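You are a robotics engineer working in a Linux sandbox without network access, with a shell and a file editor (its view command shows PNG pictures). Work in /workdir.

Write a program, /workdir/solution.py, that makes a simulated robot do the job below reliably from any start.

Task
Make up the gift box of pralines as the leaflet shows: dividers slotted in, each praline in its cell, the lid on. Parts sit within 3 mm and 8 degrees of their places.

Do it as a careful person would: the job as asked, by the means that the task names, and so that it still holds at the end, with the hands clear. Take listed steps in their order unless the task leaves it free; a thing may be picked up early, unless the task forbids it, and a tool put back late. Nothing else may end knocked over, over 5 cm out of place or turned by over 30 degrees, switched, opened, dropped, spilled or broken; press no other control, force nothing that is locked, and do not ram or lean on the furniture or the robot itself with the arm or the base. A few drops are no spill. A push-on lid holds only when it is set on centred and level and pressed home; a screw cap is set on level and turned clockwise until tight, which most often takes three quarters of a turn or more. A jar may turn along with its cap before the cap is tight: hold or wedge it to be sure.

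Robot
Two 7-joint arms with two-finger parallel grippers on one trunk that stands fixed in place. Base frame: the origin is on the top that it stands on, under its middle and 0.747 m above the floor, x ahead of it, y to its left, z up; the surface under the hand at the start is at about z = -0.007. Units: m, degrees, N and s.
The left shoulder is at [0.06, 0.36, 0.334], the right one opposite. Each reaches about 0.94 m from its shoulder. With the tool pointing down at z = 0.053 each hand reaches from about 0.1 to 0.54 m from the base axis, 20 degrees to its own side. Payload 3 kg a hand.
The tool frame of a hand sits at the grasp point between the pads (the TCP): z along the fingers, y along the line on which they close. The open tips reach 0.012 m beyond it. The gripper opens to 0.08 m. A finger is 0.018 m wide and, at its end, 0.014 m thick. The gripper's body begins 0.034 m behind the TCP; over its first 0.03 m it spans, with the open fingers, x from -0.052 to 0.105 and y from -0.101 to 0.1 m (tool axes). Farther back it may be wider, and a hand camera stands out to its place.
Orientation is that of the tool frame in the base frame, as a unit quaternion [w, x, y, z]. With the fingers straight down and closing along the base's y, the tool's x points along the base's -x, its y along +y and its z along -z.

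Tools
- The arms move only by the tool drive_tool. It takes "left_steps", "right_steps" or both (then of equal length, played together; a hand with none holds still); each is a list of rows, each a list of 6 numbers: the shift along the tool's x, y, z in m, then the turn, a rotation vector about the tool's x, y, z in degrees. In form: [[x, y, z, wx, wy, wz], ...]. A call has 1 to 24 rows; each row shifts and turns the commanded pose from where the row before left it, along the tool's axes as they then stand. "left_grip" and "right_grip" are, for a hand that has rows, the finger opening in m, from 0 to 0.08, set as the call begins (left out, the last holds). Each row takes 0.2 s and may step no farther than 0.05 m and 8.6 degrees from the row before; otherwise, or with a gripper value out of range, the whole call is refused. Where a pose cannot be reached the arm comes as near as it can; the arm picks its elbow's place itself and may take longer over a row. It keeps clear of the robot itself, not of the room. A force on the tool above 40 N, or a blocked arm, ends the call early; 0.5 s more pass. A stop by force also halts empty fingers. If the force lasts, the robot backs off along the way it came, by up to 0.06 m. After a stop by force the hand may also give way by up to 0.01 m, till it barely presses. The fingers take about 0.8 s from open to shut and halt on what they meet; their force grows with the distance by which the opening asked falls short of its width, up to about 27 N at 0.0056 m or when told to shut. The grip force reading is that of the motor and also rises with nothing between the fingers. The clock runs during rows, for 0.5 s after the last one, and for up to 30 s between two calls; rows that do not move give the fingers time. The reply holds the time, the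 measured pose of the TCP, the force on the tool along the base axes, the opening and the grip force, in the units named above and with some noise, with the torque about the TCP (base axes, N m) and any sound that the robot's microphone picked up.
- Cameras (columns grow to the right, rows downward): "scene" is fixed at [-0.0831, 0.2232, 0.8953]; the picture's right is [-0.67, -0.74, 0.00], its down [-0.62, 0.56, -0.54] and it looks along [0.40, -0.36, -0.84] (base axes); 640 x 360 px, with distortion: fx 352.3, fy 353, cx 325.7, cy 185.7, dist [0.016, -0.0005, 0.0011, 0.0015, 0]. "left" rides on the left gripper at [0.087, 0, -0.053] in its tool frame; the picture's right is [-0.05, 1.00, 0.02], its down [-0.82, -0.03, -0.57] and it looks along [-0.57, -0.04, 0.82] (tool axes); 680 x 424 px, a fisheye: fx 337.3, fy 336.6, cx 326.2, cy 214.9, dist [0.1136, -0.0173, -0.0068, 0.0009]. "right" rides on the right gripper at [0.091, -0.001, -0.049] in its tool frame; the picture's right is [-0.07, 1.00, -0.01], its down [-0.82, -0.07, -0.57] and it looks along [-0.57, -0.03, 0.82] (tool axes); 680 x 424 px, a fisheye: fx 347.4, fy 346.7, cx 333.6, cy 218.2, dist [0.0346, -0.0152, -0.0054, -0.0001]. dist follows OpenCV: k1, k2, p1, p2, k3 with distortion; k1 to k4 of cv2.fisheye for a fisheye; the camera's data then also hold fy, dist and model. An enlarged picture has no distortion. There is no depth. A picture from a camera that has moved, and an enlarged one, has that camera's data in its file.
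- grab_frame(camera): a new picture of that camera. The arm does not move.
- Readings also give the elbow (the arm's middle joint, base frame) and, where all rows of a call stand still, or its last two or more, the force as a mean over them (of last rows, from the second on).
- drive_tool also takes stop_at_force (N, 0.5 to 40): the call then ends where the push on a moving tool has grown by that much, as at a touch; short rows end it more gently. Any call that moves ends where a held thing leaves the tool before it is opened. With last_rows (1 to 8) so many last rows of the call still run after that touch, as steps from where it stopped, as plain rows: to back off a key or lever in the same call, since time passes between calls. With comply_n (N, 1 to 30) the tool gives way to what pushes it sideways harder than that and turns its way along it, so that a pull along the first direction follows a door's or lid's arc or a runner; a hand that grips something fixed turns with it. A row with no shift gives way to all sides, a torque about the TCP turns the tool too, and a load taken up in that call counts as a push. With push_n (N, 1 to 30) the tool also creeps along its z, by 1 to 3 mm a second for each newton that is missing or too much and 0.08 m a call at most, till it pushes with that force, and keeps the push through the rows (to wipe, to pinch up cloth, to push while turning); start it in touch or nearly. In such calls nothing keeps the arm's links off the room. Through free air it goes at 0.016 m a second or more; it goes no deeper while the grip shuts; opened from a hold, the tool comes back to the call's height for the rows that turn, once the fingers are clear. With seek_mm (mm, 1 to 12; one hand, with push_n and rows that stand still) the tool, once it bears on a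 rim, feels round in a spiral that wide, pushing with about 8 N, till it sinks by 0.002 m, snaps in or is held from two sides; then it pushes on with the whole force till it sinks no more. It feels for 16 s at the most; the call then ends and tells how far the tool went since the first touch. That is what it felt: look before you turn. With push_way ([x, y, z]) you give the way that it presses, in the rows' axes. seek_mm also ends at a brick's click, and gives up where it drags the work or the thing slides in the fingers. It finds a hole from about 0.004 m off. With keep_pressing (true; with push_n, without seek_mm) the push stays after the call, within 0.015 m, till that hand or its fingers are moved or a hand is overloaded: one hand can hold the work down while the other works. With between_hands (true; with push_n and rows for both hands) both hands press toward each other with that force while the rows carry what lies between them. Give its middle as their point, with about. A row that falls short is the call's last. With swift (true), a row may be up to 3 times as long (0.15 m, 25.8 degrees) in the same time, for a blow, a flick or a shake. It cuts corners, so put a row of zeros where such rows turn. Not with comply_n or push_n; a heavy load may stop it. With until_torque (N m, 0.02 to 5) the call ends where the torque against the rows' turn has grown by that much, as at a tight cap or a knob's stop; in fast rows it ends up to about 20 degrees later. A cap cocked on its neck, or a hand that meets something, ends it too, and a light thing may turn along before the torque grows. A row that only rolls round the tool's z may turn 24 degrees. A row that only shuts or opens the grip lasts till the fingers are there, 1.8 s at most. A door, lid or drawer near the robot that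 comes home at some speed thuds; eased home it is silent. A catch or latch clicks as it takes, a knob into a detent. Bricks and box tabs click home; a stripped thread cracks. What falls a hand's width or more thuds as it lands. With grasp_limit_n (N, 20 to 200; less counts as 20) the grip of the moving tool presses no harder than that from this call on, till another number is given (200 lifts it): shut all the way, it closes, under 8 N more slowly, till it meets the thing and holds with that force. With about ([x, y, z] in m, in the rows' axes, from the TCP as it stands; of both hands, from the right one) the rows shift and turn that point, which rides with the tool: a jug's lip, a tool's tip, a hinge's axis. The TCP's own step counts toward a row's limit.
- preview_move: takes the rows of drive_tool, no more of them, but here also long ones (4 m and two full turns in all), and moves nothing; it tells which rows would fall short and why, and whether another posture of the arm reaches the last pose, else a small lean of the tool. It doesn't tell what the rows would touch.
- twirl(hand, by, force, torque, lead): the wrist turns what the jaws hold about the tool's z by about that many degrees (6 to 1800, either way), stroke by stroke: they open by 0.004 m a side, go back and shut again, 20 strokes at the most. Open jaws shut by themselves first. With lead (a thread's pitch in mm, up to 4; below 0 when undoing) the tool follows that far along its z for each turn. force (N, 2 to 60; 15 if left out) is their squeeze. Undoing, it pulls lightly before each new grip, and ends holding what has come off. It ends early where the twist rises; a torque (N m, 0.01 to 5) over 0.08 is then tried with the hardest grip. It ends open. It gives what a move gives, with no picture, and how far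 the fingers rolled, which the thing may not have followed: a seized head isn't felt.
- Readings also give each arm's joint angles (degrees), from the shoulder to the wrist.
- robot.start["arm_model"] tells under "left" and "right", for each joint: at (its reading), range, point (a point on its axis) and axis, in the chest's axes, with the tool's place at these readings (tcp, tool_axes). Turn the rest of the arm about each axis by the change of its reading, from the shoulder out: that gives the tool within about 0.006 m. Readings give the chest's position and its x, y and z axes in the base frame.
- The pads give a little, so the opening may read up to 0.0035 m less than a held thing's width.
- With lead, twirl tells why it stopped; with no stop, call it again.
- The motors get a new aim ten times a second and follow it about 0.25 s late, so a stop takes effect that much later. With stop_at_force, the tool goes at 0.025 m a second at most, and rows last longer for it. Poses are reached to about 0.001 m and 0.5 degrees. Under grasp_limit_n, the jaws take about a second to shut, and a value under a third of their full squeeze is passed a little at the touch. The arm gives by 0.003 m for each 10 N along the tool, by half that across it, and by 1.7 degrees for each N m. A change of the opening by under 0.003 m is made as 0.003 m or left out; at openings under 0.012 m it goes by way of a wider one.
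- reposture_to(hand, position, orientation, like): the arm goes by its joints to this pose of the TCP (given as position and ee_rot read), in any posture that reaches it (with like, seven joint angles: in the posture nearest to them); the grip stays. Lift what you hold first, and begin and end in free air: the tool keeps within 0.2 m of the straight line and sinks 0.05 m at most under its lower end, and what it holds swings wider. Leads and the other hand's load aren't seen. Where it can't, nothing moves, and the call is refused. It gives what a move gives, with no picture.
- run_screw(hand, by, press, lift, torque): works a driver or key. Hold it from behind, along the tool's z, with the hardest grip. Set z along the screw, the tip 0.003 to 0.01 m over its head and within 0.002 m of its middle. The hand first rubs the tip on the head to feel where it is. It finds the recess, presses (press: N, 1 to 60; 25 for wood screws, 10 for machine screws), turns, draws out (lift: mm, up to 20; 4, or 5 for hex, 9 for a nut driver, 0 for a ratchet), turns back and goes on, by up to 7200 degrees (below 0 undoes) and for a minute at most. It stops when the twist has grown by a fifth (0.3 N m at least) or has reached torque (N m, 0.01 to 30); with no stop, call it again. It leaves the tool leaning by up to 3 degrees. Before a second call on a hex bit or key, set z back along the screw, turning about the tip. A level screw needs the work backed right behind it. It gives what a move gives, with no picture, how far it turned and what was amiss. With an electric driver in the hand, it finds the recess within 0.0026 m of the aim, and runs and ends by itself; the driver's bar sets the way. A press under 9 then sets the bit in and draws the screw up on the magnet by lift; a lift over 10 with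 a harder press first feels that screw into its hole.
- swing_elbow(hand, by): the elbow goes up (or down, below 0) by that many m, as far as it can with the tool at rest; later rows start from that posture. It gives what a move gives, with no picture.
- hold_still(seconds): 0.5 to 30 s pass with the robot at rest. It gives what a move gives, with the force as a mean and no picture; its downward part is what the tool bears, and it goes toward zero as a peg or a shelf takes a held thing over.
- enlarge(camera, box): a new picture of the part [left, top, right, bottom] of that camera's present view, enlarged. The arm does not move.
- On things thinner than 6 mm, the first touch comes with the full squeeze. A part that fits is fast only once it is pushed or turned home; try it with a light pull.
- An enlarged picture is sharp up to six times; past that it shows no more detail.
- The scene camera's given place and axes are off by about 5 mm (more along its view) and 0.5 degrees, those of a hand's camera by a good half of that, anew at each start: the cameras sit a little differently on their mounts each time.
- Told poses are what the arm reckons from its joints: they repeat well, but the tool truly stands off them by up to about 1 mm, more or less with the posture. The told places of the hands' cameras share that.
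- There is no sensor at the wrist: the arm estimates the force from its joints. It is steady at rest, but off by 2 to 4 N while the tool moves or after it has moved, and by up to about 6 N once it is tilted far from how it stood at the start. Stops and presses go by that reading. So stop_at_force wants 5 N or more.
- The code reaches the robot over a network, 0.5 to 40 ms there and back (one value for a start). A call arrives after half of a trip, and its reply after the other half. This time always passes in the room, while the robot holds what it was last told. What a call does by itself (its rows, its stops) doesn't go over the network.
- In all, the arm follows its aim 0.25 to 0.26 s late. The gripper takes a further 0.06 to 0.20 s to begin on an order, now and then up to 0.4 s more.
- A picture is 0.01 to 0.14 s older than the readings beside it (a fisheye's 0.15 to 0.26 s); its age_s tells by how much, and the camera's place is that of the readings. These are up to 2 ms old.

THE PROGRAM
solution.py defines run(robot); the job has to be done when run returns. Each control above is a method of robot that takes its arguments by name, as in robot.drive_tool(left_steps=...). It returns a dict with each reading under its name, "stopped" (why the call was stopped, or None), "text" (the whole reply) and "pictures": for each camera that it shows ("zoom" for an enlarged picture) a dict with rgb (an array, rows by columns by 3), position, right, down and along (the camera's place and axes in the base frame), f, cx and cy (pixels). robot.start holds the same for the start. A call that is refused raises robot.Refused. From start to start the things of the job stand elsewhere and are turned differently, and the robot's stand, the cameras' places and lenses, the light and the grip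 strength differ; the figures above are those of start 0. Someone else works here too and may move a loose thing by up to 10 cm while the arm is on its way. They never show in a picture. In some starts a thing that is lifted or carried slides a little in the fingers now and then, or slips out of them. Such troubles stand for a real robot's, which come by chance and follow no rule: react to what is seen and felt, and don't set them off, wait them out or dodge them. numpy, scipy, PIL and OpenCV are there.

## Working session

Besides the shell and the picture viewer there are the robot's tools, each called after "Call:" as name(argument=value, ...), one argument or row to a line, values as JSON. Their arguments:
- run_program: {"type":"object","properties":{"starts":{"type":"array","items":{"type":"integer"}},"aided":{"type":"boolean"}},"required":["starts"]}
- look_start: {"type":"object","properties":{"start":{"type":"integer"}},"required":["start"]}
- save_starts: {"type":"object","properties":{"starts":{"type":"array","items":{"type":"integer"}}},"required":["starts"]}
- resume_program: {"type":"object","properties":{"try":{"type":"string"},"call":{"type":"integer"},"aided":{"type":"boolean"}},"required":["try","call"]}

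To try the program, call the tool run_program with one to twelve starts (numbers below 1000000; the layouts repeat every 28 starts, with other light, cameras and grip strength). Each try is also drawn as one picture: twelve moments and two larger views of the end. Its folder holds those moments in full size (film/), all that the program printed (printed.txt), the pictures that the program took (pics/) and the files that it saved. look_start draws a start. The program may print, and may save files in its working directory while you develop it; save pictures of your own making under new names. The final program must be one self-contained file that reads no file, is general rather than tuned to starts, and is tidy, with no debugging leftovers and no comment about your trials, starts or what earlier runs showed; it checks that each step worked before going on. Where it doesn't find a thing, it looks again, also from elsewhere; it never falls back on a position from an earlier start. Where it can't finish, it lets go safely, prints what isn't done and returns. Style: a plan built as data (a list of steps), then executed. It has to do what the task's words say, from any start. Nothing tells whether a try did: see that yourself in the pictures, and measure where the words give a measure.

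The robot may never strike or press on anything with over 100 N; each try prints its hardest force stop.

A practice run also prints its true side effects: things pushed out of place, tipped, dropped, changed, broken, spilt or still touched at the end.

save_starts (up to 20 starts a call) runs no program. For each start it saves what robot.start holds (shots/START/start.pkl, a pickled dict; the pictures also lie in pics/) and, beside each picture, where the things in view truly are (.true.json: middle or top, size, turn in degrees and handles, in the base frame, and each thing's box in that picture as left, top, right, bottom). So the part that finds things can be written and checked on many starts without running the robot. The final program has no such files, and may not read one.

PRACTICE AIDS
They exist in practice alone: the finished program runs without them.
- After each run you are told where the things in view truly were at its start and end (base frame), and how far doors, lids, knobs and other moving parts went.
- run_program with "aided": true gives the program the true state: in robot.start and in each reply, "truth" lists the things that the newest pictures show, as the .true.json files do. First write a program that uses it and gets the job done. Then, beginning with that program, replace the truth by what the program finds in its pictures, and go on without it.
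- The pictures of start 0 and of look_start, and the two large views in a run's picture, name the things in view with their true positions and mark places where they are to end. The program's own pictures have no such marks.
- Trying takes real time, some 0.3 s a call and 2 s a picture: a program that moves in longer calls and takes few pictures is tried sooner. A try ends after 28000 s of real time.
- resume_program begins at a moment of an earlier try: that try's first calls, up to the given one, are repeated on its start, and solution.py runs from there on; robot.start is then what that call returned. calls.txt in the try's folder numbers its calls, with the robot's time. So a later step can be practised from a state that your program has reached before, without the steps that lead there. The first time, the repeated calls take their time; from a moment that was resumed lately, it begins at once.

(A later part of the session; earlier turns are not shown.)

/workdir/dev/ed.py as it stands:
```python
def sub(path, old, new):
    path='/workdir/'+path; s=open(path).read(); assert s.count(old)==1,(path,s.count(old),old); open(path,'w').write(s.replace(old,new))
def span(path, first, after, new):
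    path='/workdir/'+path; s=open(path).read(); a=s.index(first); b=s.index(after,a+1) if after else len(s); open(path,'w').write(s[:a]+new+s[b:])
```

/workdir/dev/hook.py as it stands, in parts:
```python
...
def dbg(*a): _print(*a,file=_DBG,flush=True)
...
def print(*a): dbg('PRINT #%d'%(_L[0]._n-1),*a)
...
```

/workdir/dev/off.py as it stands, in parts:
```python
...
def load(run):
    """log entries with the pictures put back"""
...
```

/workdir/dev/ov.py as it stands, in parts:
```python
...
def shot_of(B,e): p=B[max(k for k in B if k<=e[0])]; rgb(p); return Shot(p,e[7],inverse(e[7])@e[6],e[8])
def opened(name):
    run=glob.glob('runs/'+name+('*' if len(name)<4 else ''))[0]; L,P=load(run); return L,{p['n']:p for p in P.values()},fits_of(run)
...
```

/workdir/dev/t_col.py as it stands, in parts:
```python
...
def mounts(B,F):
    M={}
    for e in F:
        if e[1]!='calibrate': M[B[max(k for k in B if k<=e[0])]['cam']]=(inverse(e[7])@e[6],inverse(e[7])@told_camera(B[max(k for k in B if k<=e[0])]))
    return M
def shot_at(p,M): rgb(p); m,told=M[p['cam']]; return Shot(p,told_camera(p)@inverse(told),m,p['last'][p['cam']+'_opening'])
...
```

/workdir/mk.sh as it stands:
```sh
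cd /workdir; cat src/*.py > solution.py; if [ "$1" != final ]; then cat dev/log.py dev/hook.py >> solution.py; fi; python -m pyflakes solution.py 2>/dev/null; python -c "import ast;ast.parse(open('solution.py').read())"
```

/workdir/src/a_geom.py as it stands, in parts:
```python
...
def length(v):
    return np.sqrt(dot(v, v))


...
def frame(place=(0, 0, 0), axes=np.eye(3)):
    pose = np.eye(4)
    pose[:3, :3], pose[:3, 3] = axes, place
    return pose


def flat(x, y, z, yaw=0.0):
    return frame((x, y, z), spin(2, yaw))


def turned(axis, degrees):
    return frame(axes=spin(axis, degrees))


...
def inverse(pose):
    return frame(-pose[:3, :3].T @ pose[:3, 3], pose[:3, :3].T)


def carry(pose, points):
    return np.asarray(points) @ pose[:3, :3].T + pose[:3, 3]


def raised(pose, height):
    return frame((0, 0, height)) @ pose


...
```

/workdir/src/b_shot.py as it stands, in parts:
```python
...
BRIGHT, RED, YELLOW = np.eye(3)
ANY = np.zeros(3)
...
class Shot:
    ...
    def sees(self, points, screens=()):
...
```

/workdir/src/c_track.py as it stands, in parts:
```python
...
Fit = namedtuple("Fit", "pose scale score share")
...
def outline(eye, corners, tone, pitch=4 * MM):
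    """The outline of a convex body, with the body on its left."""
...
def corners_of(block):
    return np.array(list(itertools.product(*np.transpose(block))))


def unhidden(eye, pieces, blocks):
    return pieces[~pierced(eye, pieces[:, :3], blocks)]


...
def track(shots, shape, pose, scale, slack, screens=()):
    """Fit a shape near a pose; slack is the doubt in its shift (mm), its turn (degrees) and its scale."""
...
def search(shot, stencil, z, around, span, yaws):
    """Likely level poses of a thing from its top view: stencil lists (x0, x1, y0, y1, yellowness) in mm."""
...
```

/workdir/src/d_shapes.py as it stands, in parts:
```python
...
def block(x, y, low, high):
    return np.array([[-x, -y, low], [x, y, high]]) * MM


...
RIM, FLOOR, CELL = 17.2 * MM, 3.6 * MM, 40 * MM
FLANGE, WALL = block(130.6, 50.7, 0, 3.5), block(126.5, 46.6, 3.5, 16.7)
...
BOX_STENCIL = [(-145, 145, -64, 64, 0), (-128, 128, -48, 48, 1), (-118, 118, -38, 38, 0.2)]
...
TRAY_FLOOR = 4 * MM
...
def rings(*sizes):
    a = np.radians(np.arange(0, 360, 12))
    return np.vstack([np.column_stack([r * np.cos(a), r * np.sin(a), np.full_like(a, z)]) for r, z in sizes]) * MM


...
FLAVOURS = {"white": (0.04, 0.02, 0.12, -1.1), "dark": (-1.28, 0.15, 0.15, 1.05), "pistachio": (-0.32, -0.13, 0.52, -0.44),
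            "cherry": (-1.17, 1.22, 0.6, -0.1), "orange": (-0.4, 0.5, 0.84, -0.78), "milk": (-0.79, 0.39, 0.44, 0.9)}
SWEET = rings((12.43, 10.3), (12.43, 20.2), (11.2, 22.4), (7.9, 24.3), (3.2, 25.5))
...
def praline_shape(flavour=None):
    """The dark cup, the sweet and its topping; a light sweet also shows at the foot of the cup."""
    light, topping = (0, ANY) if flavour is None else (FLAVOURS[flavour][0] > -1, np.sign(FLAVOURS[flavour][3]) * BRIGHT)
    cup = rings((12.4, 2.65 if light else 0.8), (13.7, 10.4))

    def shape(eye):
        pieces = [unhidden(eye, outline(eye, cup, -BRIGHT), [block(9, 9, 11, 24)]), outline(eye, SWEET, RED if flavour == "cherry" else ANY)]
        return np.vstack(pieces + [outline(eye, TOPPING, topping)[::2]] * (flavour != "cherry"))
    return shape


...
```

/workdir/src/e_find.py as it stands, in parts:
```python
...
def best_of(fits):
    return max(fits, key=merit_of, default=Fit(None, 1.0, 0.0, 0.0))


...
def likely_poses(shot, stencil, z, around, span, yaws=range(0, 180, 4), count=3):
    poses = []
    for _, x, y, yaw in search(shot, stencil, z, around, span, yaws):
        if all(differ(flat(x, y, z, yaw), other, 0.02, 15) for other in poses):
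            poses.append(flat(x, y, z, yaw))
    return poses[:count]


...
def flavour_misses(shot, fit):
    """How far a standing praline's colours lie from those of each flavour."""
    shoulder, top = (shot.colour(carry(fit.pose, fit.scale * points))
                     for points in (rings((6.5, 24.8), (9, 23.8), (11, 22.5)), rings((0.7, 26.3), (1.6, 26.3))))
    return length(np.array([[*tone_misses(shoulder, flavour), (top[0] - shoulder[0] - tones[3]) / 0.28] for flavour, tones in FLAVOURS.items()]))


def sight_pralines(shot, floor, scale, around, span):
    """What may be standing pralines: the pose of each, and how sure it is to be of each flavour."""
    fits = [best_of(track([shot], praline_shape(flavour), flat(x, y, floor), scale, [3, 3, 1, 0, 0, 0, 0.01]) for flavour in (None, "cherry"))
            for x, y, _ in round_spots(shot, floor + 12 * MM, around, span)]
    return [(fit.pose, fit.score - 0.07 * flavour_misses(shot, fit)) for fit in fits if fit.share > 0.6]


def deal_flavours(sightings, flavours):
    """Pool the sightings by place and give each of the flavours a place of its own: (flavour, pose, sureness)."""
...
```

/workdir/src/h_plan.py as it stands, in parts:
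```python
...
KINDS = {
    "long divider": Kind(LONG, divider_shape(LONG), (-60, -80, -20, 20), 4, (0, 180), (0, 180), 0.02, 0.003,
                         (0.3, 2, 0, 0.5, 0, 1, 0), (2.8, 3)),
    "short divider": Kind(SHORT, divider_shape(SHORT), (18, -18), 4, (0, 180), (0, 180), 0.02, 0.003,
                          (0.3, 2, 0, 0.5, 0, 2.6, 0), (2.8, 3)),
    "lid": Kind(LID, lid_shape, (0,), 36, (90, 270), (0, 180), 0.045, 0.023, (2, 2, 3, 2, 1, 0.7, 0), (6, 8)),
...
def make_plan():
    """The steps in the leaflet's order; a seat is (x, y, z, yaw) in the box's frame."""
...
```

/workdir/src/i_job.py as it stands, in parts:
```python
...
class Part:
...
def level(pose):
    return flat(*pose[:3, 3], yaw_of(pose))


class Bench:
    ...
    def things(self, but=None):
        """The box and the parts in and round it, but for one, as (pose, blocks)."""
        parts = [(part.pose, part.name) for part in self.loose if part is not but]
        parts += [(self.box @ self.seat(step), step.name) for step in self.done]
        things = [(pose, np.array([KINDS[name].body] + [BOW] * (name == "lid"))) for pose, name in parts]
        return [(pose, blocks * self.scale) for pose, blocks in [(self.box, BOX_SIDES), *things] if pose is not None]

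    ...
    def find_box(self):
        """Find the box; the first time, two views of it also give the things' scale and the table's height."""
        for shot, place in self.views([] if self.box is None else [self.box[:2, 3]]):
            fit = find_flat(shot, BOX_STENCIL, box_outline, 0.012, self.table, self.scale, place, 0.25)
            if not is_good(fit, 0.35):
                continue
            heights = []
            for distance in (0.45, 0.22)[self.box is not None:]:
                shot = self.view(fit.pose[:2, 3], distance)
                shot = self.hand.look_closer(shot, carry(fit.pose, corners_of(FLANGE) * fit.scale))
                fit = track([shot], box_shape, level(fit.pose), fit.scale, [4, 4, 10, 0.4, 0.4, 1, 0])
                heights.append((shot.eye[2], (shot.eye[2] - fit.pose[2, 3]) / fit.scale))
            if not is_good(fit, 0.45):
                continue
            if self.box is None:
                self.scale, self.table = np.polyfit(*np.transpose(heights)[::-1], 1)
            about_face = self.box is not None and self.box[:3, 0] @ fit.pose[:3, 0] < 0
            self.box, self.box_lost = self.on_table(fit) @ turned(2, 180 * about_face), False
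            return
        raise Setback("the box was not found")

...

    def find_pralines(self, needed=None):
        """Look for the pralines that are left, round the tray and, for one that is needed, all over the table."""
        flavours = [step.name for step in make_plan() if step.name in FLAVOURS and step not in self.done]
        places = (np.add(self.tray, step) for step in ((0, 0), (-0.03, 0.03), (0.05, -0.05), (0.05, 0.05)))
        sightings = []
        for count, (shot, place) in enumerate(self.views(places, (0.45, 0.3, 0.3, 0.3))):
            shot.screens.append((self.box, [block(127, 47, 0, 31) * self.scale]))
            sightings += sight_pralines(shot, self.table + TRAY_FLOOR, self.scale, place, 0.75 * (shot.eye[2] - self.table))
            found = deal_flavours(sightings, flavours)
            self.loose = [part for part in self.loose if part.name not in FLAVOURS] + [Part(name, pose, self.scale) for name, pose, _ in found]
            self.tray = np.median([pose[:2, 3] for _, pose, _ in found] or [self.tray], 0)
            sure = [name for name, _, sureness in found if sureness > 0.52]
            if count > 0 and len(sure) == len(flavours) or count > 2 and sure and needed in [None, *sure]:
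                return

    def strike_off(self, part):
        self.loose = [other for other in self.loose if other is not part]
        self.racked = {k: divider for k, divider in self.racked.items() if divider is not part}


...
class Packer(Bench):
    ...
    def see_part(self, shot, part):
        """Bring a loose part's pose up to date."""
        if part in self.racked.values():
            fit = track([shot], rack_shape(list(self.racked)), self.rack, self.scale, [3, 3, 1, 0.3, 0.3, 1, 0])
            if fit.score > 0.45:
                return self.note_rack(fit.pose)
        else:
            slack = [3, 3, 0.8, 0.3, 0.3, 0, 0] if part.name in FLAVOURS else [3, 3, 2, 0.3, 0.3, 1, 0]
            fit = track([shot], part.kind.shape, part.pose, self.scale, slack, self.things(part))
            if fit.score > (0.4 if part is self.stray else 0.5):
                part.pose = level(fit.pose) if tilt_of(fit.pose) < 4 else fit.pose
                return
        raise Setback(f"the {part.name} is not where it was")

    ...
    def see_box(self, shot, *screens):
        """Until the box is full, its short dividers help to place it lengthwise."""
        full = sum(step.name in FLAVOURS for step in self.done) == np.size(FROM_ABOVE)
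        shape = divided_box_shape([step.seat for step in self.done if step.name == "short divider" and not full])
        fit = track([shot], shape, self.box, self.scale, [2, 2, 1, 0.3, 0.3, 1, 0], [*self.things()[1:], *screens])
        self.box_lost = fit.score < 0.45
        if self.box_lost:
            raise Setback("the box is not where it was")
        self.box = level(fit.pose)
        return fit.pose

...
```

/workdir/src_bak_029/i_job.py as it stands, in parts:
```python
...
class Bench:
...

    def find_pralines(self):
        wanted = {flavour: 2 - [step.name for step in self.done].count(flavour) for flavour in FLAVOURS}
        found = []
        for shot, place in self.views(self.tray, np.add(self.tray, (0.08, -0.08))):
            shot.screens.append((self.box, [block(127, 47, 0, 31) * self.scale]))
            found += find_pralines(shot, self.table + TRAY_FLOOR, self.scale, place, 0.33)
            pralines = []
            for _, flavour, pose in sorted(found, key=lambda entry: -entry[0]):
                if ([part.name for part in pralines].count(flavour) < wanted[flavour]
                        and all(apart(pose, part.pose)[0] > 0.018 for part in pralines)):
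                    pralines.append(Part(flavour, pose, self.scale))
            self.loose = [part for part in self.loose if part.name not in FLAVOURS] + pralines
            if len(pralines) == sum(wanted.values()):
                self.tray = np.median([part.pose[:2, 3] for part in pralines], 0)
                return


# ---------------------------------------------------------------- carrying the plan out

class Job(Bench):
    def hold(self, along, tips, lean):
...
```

Call:
resume_program(
  try="037_start46",
  call=711,
  aided=true,
)

```text
start 46: the program ran to its end; ended at 955 s after 127 calls; force stops 0; side effects: none; picture: runs/039_start46/film.png
truly, at the start (base frame, m): long praline box middle [0.181, -0.101, 0.001], turned -2.0 degrees; long gold divider middle [0.23, 0.172, 0.007], turned -88.0 degrees; short gold divider middle [0.155, 0.209, 0.007], turned -88.0 degrees; short gold divider middle [0.157, 0.17, 0.007], turned -88.0 degrees; short gold divider middle [0.158, 0.131, 0.007], turned -88.0 degrees; short gold divider middle [0.16, 0.092, 0.007], turned -88.0 degrees; dark praline middle [0.403, -0.231, 0.009], turned 1.0 degrees; white praline middle [0.331, -0.294, 0.009], turned -51.0 degrees; cherry praline middle [0.444, -0.403, 0.009], turned 36.0 degrees; pistachio praline middle [0.35, -0.231, 0.009], turned -126.0 degrees; milk praline middle [0.465, -0.364, 0.009], turned 1.0 degrees; orange praline middle [0.372, -0.311, 0.009], turned -172.0 degrees; dark praline middle [0.451, -0.317, 0.009], turned 6.0 degrees; white praline middle [0.333, -0.348, 0.009], turned 3.0 degrees; cherry praline middle [0.414, -0.351, 0.009], turned 138.0 degrees; pistachio praline middle [0.316, -0.437, 0.009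], turned 3.0 degrees
truly, at the end (base frame, m): long praline box middle [0.18, -0.111, 0.001], turned -1.0 degrees; long gold divider middle [0.181, -0.111, 0.003], turned -1.0 degrees; short gold divider middle [0.181, -0.112, 0.003], turned -1.0 degrees; short gold divider middle [0.222, -0.112, 0.003], turned -1.0 degrees; short gold divider middle [0.14, -0.111, 0.003], turned -1.0 degrees; short gold divider middle [0.263, -0.113, 0.003], turned -1.0 degrees; short gold divider middle [0.099, -0.11, 0.003], turned 179.0 degrees; dark praline middle [0.285, -0.094, 0.009], turned -25.0 degrees; white praline middle [0.243, -0.092, 0.009], turned -87.0 degrees; cherry praline middle [0.16, -0.13, 0.009], turned 67.0 degrees; pistachio praline middle [0.161, -0.092, 0.009], turned -162.0 degrees; milk praline middle [0.121, -0.09, 0.009], turned 145.0 degrees; orange praline middle [0.079, -0.09, 0.009], turned 152.0 degrees; dark praline middle [0.078, -0.13, 0.009], turned 90.0 degrees; white praline middle [0.12, -0.131, 0.009], turned 49.0 degrees; cherry praline middle [0.203, -0.089, 0.009], turned -148.0 degrees
```

```bash
cd /workdir; cat > dev/j14.py <<'E'
from ov import *
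for run,yaw in(('038_start41',-48.8),('039_start46',-1.0)):
    L,P=load('runs/'+run); T={}
    for n,_,_,r in L:
        for t in (r.get('truth') or [] if isinstance(r,dict) else []): T[t['name'],round(t['centre'][0]/.02),round(t['centre'][1]/.02)]=t
    b=[t for t in T.values() if t['name'].endswith('praline box')][0]; B=flat(*b['centre'],yaw); s=max(b['size'])/.2612
    R=[]
    with open('runs/'+run+'/top.pkl','rb') as f:
        try:
            while 1: R.append(pickle.load(f))
        except EOFError: pass
    out={}
    for n,d,name,seat,box,f1,f2,sc,eye in R:
        BB=B if B[:3,0]@box[:3,0]>0 else B@turned(2,180)
        c=[t for t in T.values() if t['name']==name+' praline' and length(t['centre'][:2]-(box@seat)[:2,3])<.01]
        tr=((carry(inverse(BB),c[0]['centre'])-seat[:3,3]*s/sc)[:2]*1e3).round(1) if c else None
        out.setdefault((name[:2],round(seat[0,3],3)),[str(tr)]).append(' '.join('%s%.2f'%(((inverse(box@seat)@f[0])[:2,3]*1e3).round(1),f[2]) for f in(f1,f2)))
    for k,v in out.items(): print(k[0],' | '.join(v))
E
python dev/j14.py | tr -s ' ' | head -c 3500; grep -h PRINT runs/03[89]*/dbg.txt | head; python dev/ov.py 038_start41 2 680 0 0 680 424 50 100
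```

```text
or None | [ 2. -2.]0.24 [2. 0.3]0.10
wh None | [-0.4 -4.6]0.49 [ 0.2 -2.3]0.26 | [-4.5 -5.6]0.29 [ 2.1 -2.5]0.25
mi None | [1.8 6.6]0.29 [-0.9 -2.2]0.52 | [-0.1 -1.7]0.57 [-0.7 -1.9]0.44
ch None | [ 3.3 -3.8]0.11 [3.6 4.3]0.10 | [ 3.5 -5.5]0.13 [3.5 1.5]0.08
pi None | [-2.9 -4.3]0.34 [ 0.1 -0.6]0.46 | [-3.3 -4.5]0.30 [ 0.1 -0.4]0.39
pi None | [ 0.3 -2.1]0.57 [-1.1 -2.6]0.41 | [-1.3 -3. ]0.52 [-1.2 -2.4]0.43
ch None | [-3.4 3.6]0.10 [1.2 5.3]0.07 | [-2.5 6. ]0.16 [ 2. -2.9]0.13
mi None | [-3.9 5.7]0.34 [ 0.4 -0.9]0.42 | [-2.8 5.3]0.27 [ 0.4 -0.6]0.45
wh None | [ 2.3 -0.2]0.64 [ 1.6 -0.5]0.45 | [ 1.9 -0.6]0.61 [ 1.6 -0.1]0.49
or None | [-4.3 4.8]0.33 [0.9 0.4]0.42 | [ 4.3 -5.3]0.39 [0.8 0.6]0.45
da None | [-4.6 5.9]0.34 [ 0.6 -1.8]0.43 | [3.8 6.6]0.31 [ 1. -1.5]0.47
da [-2.1 1.7] | [-1.8 1. ]0.60 [-2.6 1.4]0.58 | [-1.5 0.7]0.65 [-1.7 0.3]0.54
or None | [-1.4 -1.5]0.59 [-2.4 -1.8]0.64 | [-1.5 -1.2]0.64 [-1.3 -1.5]0.60
mi None | [-0.3 1.1]0.62 [-0.6 0.9]0.63 | [0.4 0.9]0.65 [0.6 0.6]0.52
pi [2.1 1.2] | [0.7 1.1]0.60 [0.4 0.9]0.58 | [1.1 1. ]0.64 [1.2 0.6]0.55
ch [-0.9 -1.2] | [-2.4 -2.7]0.43 [-2. -2.3]0.49 | [-0.1 -2.6]0.56 [ 0.2 -2.2]0.54
mi [-2.2 0.6] | [0.3 1.2]0.57 [-0.1 0.9]0.52 | [-0.2 1. ]0.62 [-0.2 0.6]0.62
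wh [-1.9 0.5] | [-0. 0.8]0.54 [-0.3 0.4]0.48 | [-0.5 0.8]0.57 [-0.5 0.6]0.53
or [-1.3 1.3] | [0.3 2.1]0.56 [0.1 1.8]0.53 | [0. 1.9]0.59 [-0.1 1.6]0.60
da [-1. 0.3] | [0.5 0.3]0.61 [ 0.1 -0.1]0.49 | [-0.1 0.7]0.65 [-0.3 0.3]0.42
wh [-1.1 0.4] | [-1.3 0.1]0.57 [-1.3 -0.2]0.62
ch [-2.1 -1.9] | [-2.2 -3. ]0.55 [-2.1 -2.4]0.59
pi [-1.2 1.9] | [0.4 1.2]0.63 [0.5 0.9]0.61
PRINT #33 the box is not where it was
PRINT #80 the box is not where it was
PRINT #83 the box is not where it was
PRINT #42 the box is not where it was
PRINT #49 the box is not where it was
PRINT #56 the box is not where it was
```

View /workdir/v/a.png

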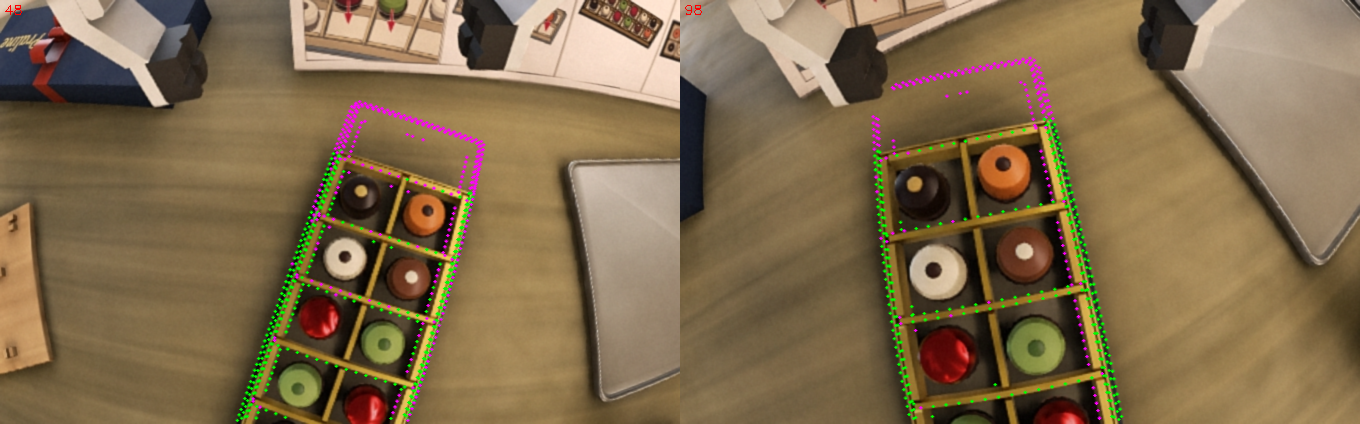

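```bash
cd /workdir; grep -hE 'find_box p' runs/03[89]*/dbg.txt | cut -c1-130; grep -hE '#(109|165) see_box' runs/037_start46/dbg.txt | cut -c1-130; for r in runs/03[379]*; do grep -h see_box $r/dbg.txt | sed -E 's/.*score ([0-9.]+).*/\1/' | sort -n | awk '{a[NR]=$1} END{print a[1],a[2],a[3],a[int(NR/4)],a[int(NR/2)],a[NR]}'; done; sed -n '15p;26,62p' src/d_shapes.py; python dev/ov.py 037_start46 2 680 0 0 680 424 109 165
```

```text
   #16 good? find_box p [270.  112.6  -0.9] yaw 131.54 tilt [-0.01 -0.04] s 0.9829 score 0.42 share 1.00
   #20 find_box p [268.8 113.4  -5.2] yaw 131.47 tilt [-0.11 -0.28] s 0.9829 score 0.54 share 1.00
   #25 find_box p [268.4 113.1  -2.6] yaw 131.47 tilt [-0.52 -0.36] s 0.9829 score 0.59 share 1.00
   #25 good? find_box p [268.4 113.1  -2.6] yaw 131.47 tilt [-0.52 -0.36] s 0.9829 score 0.59 share 1.00
   #14 good? find_box p [ 181.5 -109.5    2. ] yaw 178.45 tilt [-0.03 -0.08] s 1.0205 score 0.62 share 0.63
   #18 find_box p [ 180.5 -111.    -3.7] yaw 178.76 tilt [-0.05 -0.43] s 1.0205 score 0.82 share 1.00
   #22 find_box p [ 180.4 -111.1   -5.2] yaw 178.73 tilt [-0.1   0.37] s 1.0205 score 0.72 share 0.92
   #22 good? find_box p [ 180.4 -111.1   -5.2] yaw 178.73 tilt [-0.1   0.37] s 1.0205 score 0.72 share 0.92
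   #109 see_box p [182.3 -99.6  -8.3] yaw -1.38 tilt [ 0.09 -0.25] s 1.0274 score 0.44 share 0.58
   #165 see_box p [ 181.6 -100.4   -7.6] yaw -1.38 tilt [ 0.09 -0.06] s 1.0274 score 0.44 share 0.53
0.71 0.73 0.74 0.76 0.80 0.89
0.74 0.74 0.75 0.80 0.82 0.91
0.63 0.64 0.65 0.74 0.79 0.95
0.61 0.61 0.68 0.71 0.79 0.86
0.75 0.75 0.76 0.76 0.77 0.90
0.67 0.68 0.70 0.75 0.78 0.91
0.67 0.69 0.69 0.73 0.74 0.89
0.73 0.74 0.76 0.79 0.82 0.91
0.62 0.65 0.66 0.74 0.77 0.94
0.44 0.44 0.45 0.69 0.75 0.93
0.40 0.42 0.43 0.48 0.57 0.74
BOX_STENCIL = [(-145, 145, -64, 64, 0), (-128, 128, -48, 48, 1), (-118, 118, -38, 38, 0.2)]
LEAFLET = np.array([[-200, 0, -4], [200, 287, 0]]) * MM
LEAFLET_BERTH, TRAY_BERTH = np.array([[-270, -70, 0], [270, 220, 4]]) * MM, block(40, 40, 0, 4)


def box_outline(eye):
    lip = edges(rectangle(119.9, 40, 16.7) * MM, -YELLOW, True)
    return np.vstack([outline(eye, corners_of(WALL), YELLOW),
                      unhidden(eye, outline(eye, corners_of(FLANGE), -YELLOW), [WALL]),
                      lip[np.cross(lip[:, 3:6], eye - lip[:, :3])[:, 2] < 0],
                      unhidden(eye, edges(rectangle(119.65, 39.75, 4.2) * MM, -YELLOW, True), BOX_SIDES)])


def box_shape(eye):
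    """From nearby the box also shows a dark seam between its wall and its liner."""
    return np.vstack([box_outline(eye), edges(rectangle(124.55, 44.6, 17.2) * MM, -BRIGHT, True),
                      edges(rectangle(123.7, 43.7, 16.85) * MM, BRIGHT, True)])


def divider_shape(body):
    """Its outline, and the upper edges of its ends and notches, which look darker than its top."""
    x, y, z = body[1]
    bevel, faces = (1.5 * MM, [x, 78 * MM, 38 * MM, -2 * MM]) if body is LONG else (0, [x])
    corners = np.vstack([rectangle(x, y, 0), rectangle(x, y, z - bevel), rectangle(x - bevel, y, z)])

    def shape(eye):
        return np.vstack([outline(eye, corners, YELLOW, 2 * MM), *(
            edges([[side * face, side * k * y, z - bevel] for k in (0.8, -0.8)], -BRIGHT, pitch=0.4 * MM)
            for face in faces for side in (1, -1) if 4 * MM < side * eye[0] - face < 2 * eye[2])])
    return shape


def notch_spots(body):
    """Spots in a divider's middle plane that lie in its notches."""
    along, height = (np.arange(-80, 81, 40), 10.5) if body is LONG else ([0], 2.8)
    return np.array([(x + dx, 0, height + dz) for x in along for dx in (-0.7, 0, 0.7) for dz in (-1, 0, 1)]) * MM
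```

View /workdir/v/a.png

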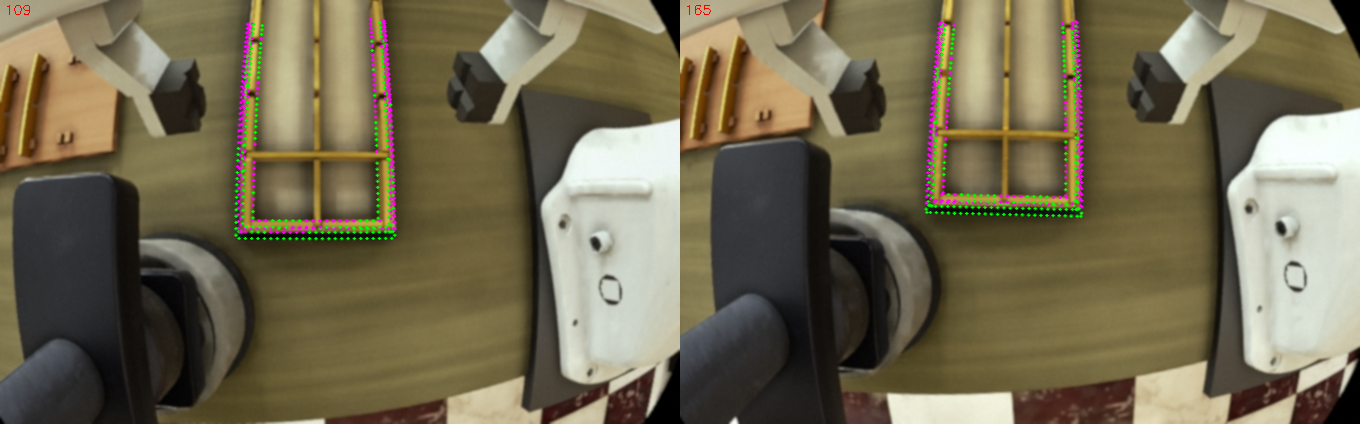

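```bash
cd /workdir; sh mk.sh; sed -n '/^def search/,$p' src/c_track.py; cat > dev/j15.py <<'E'
"""find_flat for the box on high views with a (partly) filled box"""
from t_col import *
def one(src):
    L,B,F=opened(src); M=mounts(B,F); m=re.search(r'scale (\S+) table (\S+)',open('runs/'+src+'/dbg.txt').read()); s,z=map(float,m.groups()); out=[]
    for n in sorted(B)[::-1]:
        p=B[n]; tr=p['reply'].get('truth') or []; b=[t for t in tr if t['name'].endswith('praline box')]
        if not b or p['cam'] not in M or 'dist' not in p or p['position'][2]<.3 or len(out)>5: continue
        T=flat(*b[0]['centre'][:2],z,b[0]['yaw']); inb=[t for t in tr if (np.abs(carry(inverse(T),t['centre']))<[.12,.04,.05]).all()]
        if any('lid' in t['name'] for t in inb) or len(inb)<3: continue
        sh=shot_at(p,M)
        if sh.sees(carry(T,corners_of(FLANGE))).mean()<.9 or length(sh.eye[:2]-T[:2,3])>.25: continue
        r=[]
        for cnt in(3,8):
            fs=[track([sh],box_outline,raised(g,-.012),s,[4,4,4,.3,.3,2,.02]) for g in likely_poses(sh,BOX_STENCIL,z+.012,T[:2,3]+.05,.25,count=cnt)]
            f=best_of(fs); r.append('%.0f/%.2f'%(length((f.pose-T)[:2,3])*1e3,f.score))
        f=best_of(track([sh],box_outline,f.pose@frame((k*CELL*s,0,0)),s,[4,4,4,.3,.3,2,.02]) for k in(-1,0,1)); r.append('%.0f/%.2f'%(length((f.pose-T)[:2,3])*1e3,f.score))
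        out.append('%d(%d):'%(n,len(inb))+','.join(r))
    return src+' '+' '.join(out)
if __name__=='__main__':
    for t in Pool(2).map(one,[r[5:] for r in sorted(glob.glob('runs/03[35-9]*'))]): print(t)
E
python dev/j15.py 2>&1 | head -c 3500
```

```text
def search(shot, stencil, z, around, span, yaws):
    """Likely level poses of a thing from its top view: stencil lists (x0, x1, y0, y1, yellowness) in mm."""
    pitch, half = 3 * MM, 56
    points, tones, seen = shot.plan(np.subtract(around[:2], span + half * pitch), np.add(around[:2], span + half * pitch), z, pitch)
    if seen.sum() < 500:
        return []
    seen = seen.astype(np.float32)
    image = (tones[..., 2] - np.median(tones[seen > 0, 2])) * seen
    y, x = np.mgrid[-3 * half:3 * half + 1, -3 * half:3 * half + 1]
    drawn = np.zeros(x.shape + (2,), np.float32)
    for x0, x1, y0, y1, value in stencil:
        drawn[(x >= x0) & (x <= x1) & (y >= y0) & (y <= y1)] = value, 1
    drawn = cv2.GaussianBlur(drawn, (0, 0), 2.5)

    def summed(a, b):
        return cv2.matchTemplate(a, np.ascontiguousarray(b), cv2.TM_CCORR)

    found = []
    for yaw in yaws:
        copy = cv2.warpAffine(drawn, cv2.getRotationMatrix2D((3 * half, 3 * half), -yaw, 1), x.shape)[::3, ::3]
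        pattern, area = copy[..., 0], copy[..., 1]
        count = np.maximum(summed(seen, area), 1)
        a, b = summed(image, area) / count, summed(seen, pattern) / count
        spread = np.abs(summed(image ** 2, area) / count - a * a) * np.abs(summed(seen, pattern ** 2) / count - b * b)
        likeness = (summed(image, pattern) / count - a * b) / np.sqrt(spread + 0.0005) * (count / area.sum()) ** 0.3
        _, merit, _, (column, row) = cv2.minMaxLoc(likeness)
        found.append((merit, *points[row + half, column + half, :2], yaw))
    return sorted(found, reverse=True)


033_start32 280(8):1/0.72,1/0.72,1/0.72
033_start36 550(15):0/0.60,0/0.60,0/0.60 330(9):0/0.63,0/0.63,0/0.64 252(8):1/0.59,1/0.59,1/0.59
033_start41 561(14):1/0.56,1/0.56,1/0.56
033_start46 1087(13):2/0.70,2/0.70,2/0.70 1031(13):1/0.62,1/0.62,1/0.62 943(13):3/0.70,3/0.70,3/0.71 888(13):1/0.62,1/0.62,1/0.62 800(13):3/0.71,3/0.71,3/0.72 771(13):2/0.50,2/0.50,2/0.50
035_start32 20(7):1/0.60,1/0.60,1/0.60 17(7):1/0.60,1/0.60,1/0.60
036_start32 248(7):2/0.55,2/0.55,2/0.56 164(7):2/0.79,2/0.79,2/0.79 20(7):1/0.60,1/0.60,1/0.59 17(7):2/0.60,2/0.60,1/0.58
037_start31 
037_start32 
037_start33 670(12):1/0.72,1/0.72,1/0.72 603(12):1/0.76,1/0.76,1/0.77
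037_start38 450(13):0/0.76,0/0.76,0/0.76
037_start41 182(3):1/0.73,1/0.73,1/0.73 128(3):2/0.77,2/0.77,1/0.77
037_start46 180(3):2/0.52,2/0.52,2/0.52 172(3):2/0.53,2/0.53,3/0.53 123(3):1/0.51,1/0.51,1/0.51 116(3):1/0.52,1/0.52,1/0.52
038_start41 19(16):2/0.56,2/0.56,1/0.56 16(16):0/0.55,0/0.55,0/0.56
039_start46 17(16):2/0.49,2/0.49,2/0.49
```

```bash
cd /workdir/dev; python - <<'E'
from ed import *
sub('src/i_job.py','''            heights = []
''','''            heights, guesses = [], [fit.pose @ frame((k * CELL, 0, 0)) for k in (0, 1, -1)]
            fit = best_of(track([shot], box_outline, guess, fit.scale, [4, 4, 4, 0.3, 0.3, 2, 0.02]) for guess in guesses)
''')
sub('src/i_job.py','self.box_lost = fit.score < 0.45','self.box_lost = fit.score < np.interp(shot.eye[2] - self.table, (0.1, 0.22), (0.5, 0.34))')
span('src/i_job.py','    def find_pralines(','    def strike_off','''    def find_pralines(self, *places):
        """Look for the standing pralines that are left: at the given places, round the tray and, failing any, everywhere."""
        flavours = [step.name for step in set(make_plan()) - set(self.done) if step.name in FLAVOURS]
        round_tray = (np.add(self.tray, step) for step in ((0, 0), (-0.03, 0.03), (0.05, -0.05), (0.05, 0.05)))
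        views, sightings = self.views(itertools.chain(places, round_tray), [0.35] * len(places) + [0.45, 0.3, 0.3, 0.3]), []
        for count, (shot, place) in enumerate(views, -len(places)):
            shot.screens.append((self.box, [block(127, 47, 0, 31) * self.scale]))
            sightings += sight_pralines(shot, self.table + TRAY_FLOOR, self.scale, place, 0.75 * (shot.eye[2] - self.table))
            found = deal_flavours(sightings, flavours)
            self.loose = [part for part in self.loose if part.name not in FLAVOURS] + [Part(name, pose, self.scale) for name, pose, _ in found]
            self.tray = np.median([pose[:2, 3] for _, pose, _ in found] or [self.tray], 0)
            sure = sum(sureness > 0.52 for _, _, sureness in found)
            if count > 0 and sure == len(flavours) or count > 2 and sure:
                return

''')
E
cd ..; sed -n '49,81p' src/b_shot.py
```

```text
        angle = np.minimum(np.arctan2(length(local[..., :2]), local[..., 2]), 1.5)
        bent = angle * np.polyval([*self.fisheye[::-1], 1], angle ** 2)
        return unit(local[..., :2]) * bent[..., None] * self.focal + self.middle

    def sample(self, pixels, image=None):
        image = self.tones if image is None else image
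        grid = pixels.astype(np.float32).reshape(len(pixels), -1, 2)
        values = cv2.remap(image, grid, None, cv2.INTER_CUBIC, borderMode=cv2.BORDER_REPLICATE)
        return values.reshape(pixels.shape[:-1] + image.shape[2:])

    def colour(self, points):
        """The tones at some points, against the white of the fingers."""
        fingers = [(8.85 * MM, side * (self.opening / 2 + y * MM), z * MM)
                   for side in (1, -1) for y, z in ((12, -4), (12, 0), (12, 4), (14, -9), (18, -14))]
        return np.subtract(*(np.median(self.sample(self.pixels(some)), 0) for some in (points, carry(self.tool, fingers))))

    def sees(self, points, screens=()):
        pixels = self.pixels(points)
        seen = ((pixels > 3) & (pixels < np.array(self.tones.shape[1::-1]) - 4)).all(-1)
        seen &= unit(points - self.eye) @ self.camera[:3, 2] > 0.55
        for pose, blocks in [*self.screens, *screens]:
            back = inverse(pose)
            seen[seen] = ~pierced(carry(back, self.eye), carry(back, points[seen]), blocks)
        return seen

    def plan(self, low, high, z, pitch):
        """The picture laid on a level plane: its points, their tones and which of them are seen."""
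        x, y = np.meshgrid(np.arange(low[0], high[0], pitch), np.arange(low[1], high[1], pitch))
        points = np.stack([x, y, np.full_like(x, z)], -1)
        spread = 0.35 * pitch * self.focal[0] / max(self.eye[2] - z, 0.05)
        return points, self.sample(self.pixels(points), cv2.GaussianBlur(self.tones, (0, 0), spread)), self.sees(points)
```

```bash
cd /workdir; cat > dev/j16.py <<'E'
"""see_part for pralines with a wrong prior height"""
from ov import *
import collections
S=collections.defaultdict(list)
for src in ('037_start32','037_start38','037_start41','037_start46'):
    L,B,F=opened(src); E=[e for e in F if e[1]=='see_part' and .03<e[8]<.037]
    for a,b in zip(E,E[1:]):
        if b[0]-a[0]!=2: continue
        c=[t for t in L[b[0]][3].get('truth') or [] if t['name'].endswith(' praline') and length(np.array(t['centre'])-b[5][0][:3,3])<.02]
        if not c: continue
        c=c[0]; nm=c['name'].split()[0]; s=a[3]; sh=[shot_of(B,a),shot_of(B,b)]; R=level(b[7])[:3,:3]*1e3
        for dz in(0,.004):
          for key in('.8','2','joint'):
            p=raised(a[2],dz)
            for k in(0,1): p=track(sh[:k+1] if key=='joint' else [sh[k]],KINDS[nm].shape,p,s,[3,3,2 if key!='.8' else .8,.3,.3,0,0]).pose
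            S[dz,key,nm in('dark','cherry')].append((c['centre']-carry(p,(0,0,.0129*s)))@R)
for k in sorted(S): v=np.array(S[k]); print(*k,len(v),v.mean(0).round(1),v.std(0).round(1))
E
python dev/j16.py 2>&1 | head -c 2500
```

```text
0 .8 False 20 [-0.3 -0.3 -0.2] [0.6 0.5 0.3]
0 .8 True 19 [ 0.6 -0.3  0.4] [0.7 0.5 0.7]
0 2 False 20 [-0.  -0.3  0.2] [0.5 0.5 0.3]
0 2 True 19 [ 1.1 -0.3  1.1] [0.6 0.5 0.7]
0 joint False 20 [-0.2 -0.3  0.1] [0.5 0.4 0.4]
0 joint True 19 [ 1.  -0.3  1.2] [0.6 0.5 0.9]
0.004 .8 False 20 [-1.3 -0.4 -1.4] [0.7 0.4 0.8]
0.004 .8 True 19 [-1.5 -0.2 -1.8] [1.4 0.5 1.4]
0.004 2 False 20 [-0.1 -0.3  0. ] [0.5 0.5 0.3]
0.004 2 True 19 [ 0.9 -0.3  0.8] [0.7 0.5 0.8]
0.004 joint False 20 [-0.3 -0.3 -0. ] [0.5 0.4 0.5]
0.004 joint True 19 [ 0.8 -0.3  1. ] [0.6 0.5 0.9]
```

```bash
cd /workdir/dev; python - <<'E'
from ed import *
span('src/d_shapes.py','    """The dark cup, the sweet and its topping;','        return np.vstack(pieces +','''    """The dark cup, the sweet and its topping; a light sweet also shows at the foot of the cup, a dark one looks slimmer."""
    light, topping = (0, ANY) if flavour is None else (FLAVOURS[flavour][0] > -1, np.sign(FLAVOURS[flavour][3]) * BRIGHT)
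    cup, sweet = (points * (1 if light else [0.985, 0.985, 1]) for points in (rings((12.4, 2.65 if light else 0.8), (13.7, 10.4)), SWEET))

    def shape(eye):
        pieces = [unhidden(eye, outline(eye, cup, -BRIGHT), [block(9, 9, 11, 24)]), outline(eye, sweet, RED if flavour == "cherry" else ANY)]
''')
span('src/i_job.py','    def find_pralines(','    def strike_off','''    def find_pralines(self):
        """Look for the pralines that are left, but for a stray one: round the tray and, failing any, all over the table."""
        flavours = [step.name for step in dict.fromkeys(make_plan()) if step.name in FLAVOURS and step not in self.done]
        others = [part for part in self.loose if part.name not in FLAVOURS or part is self.stray]
        screens, sightings = [(self.box, [block(127, 47, 0, 31) * self.scale])], []
        if self.stray:
            flavours.remove(self.stray.name)
            screens.append((self.stray.pose, [1.1 * self.stray.body]))
        places = (np.add(self.tray, step) for step in ((0, 0), (-0.03, 0.03), (0.05, -0.05), (0.05, 0.05)))
        for count, (shot, place) in enumerate(self.views(places, (0.45, 0.3, 0.3, 0.3))):
            shot.screens += screens
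            sightings += sight_pralines(shot, self.table + TRAY_FLOOR, self.scale, place, 0.75 * (shot.eye[2] - self.table))
            found = deal_flavours(sightings, flavours)
            self.loose = others + [Part(name, pose, self.scale) for name, pose, _ in found]
            self.tray = np.median([pose[:2, 3] for _, pose, _ in found] or [self.tray], 0)
            sure = sum(sureness > 0.52 for _, _, sureness in found)
            if count > 0 and sure == len(flavours) or count > 2 and sure:
                return

''')
sub('src/i_job.py','''            slack = [3, 3, 0.8, 0.3, 0.3, 0, 0] if part.name in FLAVOURS else [3, 3, 2, 0.3, 0.3, 1, 0]
            fit = track([shot], part.kind.shape, part.pose, self.scale, slack, self.things(part))
''','''            fit = track([shot], part.kind.shape, part.pose, self.scale, [3, 3, 1.7, 0.3, 0.3, part.name not in FLAVOURS, 0], self.things(part))
''')
E
cd ..; sh mk.sh; sed -i "s/for key in('.8','2','joint')/for key in('1.7',)/; s/\[3,3,2 if/[3,3,1.7 if/; s/^            S\[dz,key,nm in('dark','cherry')\]/            S[dz,key,nm if nm in('dark','cherry') else '']/" dev/j16.py; cat >> dev/j16.py <<'E'
M=[]
for src in ('033_start36','033_start41','037_start32','037_start38','037_start41','037_start46'):
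    L,B,F=opened(src)
    for e in F:
        if e[1]=='see_part' and .03<e[8]<.037:
            c=[t for t in L[e[0]][3].get('truth') or [] if t['name'].endswith(' praline') and length(np.array(t['centre'])-e[5][0][:3,3])<.016]
            if c:
                m=flavour_misses(shot_of(B,e),Fit(*e[5])); k=list(FLAVOURS).index(c[0]['name'].split()[0]); M.append((m[k],np.delete(m,k).min(),k))
M=np.array(M); print(len(M),'own max',np.sort(M[:,0])[-5:].round(1),'other min',np.sort(M[:,1])[:5].round(1),'margin',np.sort(M[:,1]-M[:,0])[:6].round(1))
E
python dev/j16.py 2>&1 | head -c 2500
```

```text
0 1.7  20 [-0.  -0.3  0.2] [0.5 0.5 0.3]
0 1.7 cherry 11 [ 0.4 -0.3  0.7] [0.5 0.5 0.4]
0 1.7 dark 8 [-0.1 -0.3 -0.2] [0.6 0.5 0.6]
0.004 1.7  20 [-0.2 -0.3 -0.1] [0.5 0.5 0.4]
0.004 1.7 cherry 11 [ 0.1 -0.3  0.2] [0.6 0.5 0.7]
0.004 1.7 dark 8 [-0.3 -0.3 -0.6] [0.6 0.5 1. ]
122 own max [5.7 5.8 5.9 6.  6.1] other min [2.7 2.8 2.9 2.9 2.9] margin [-1.6 -1.6 -1.  -1.  -0.9 -0.6]
```

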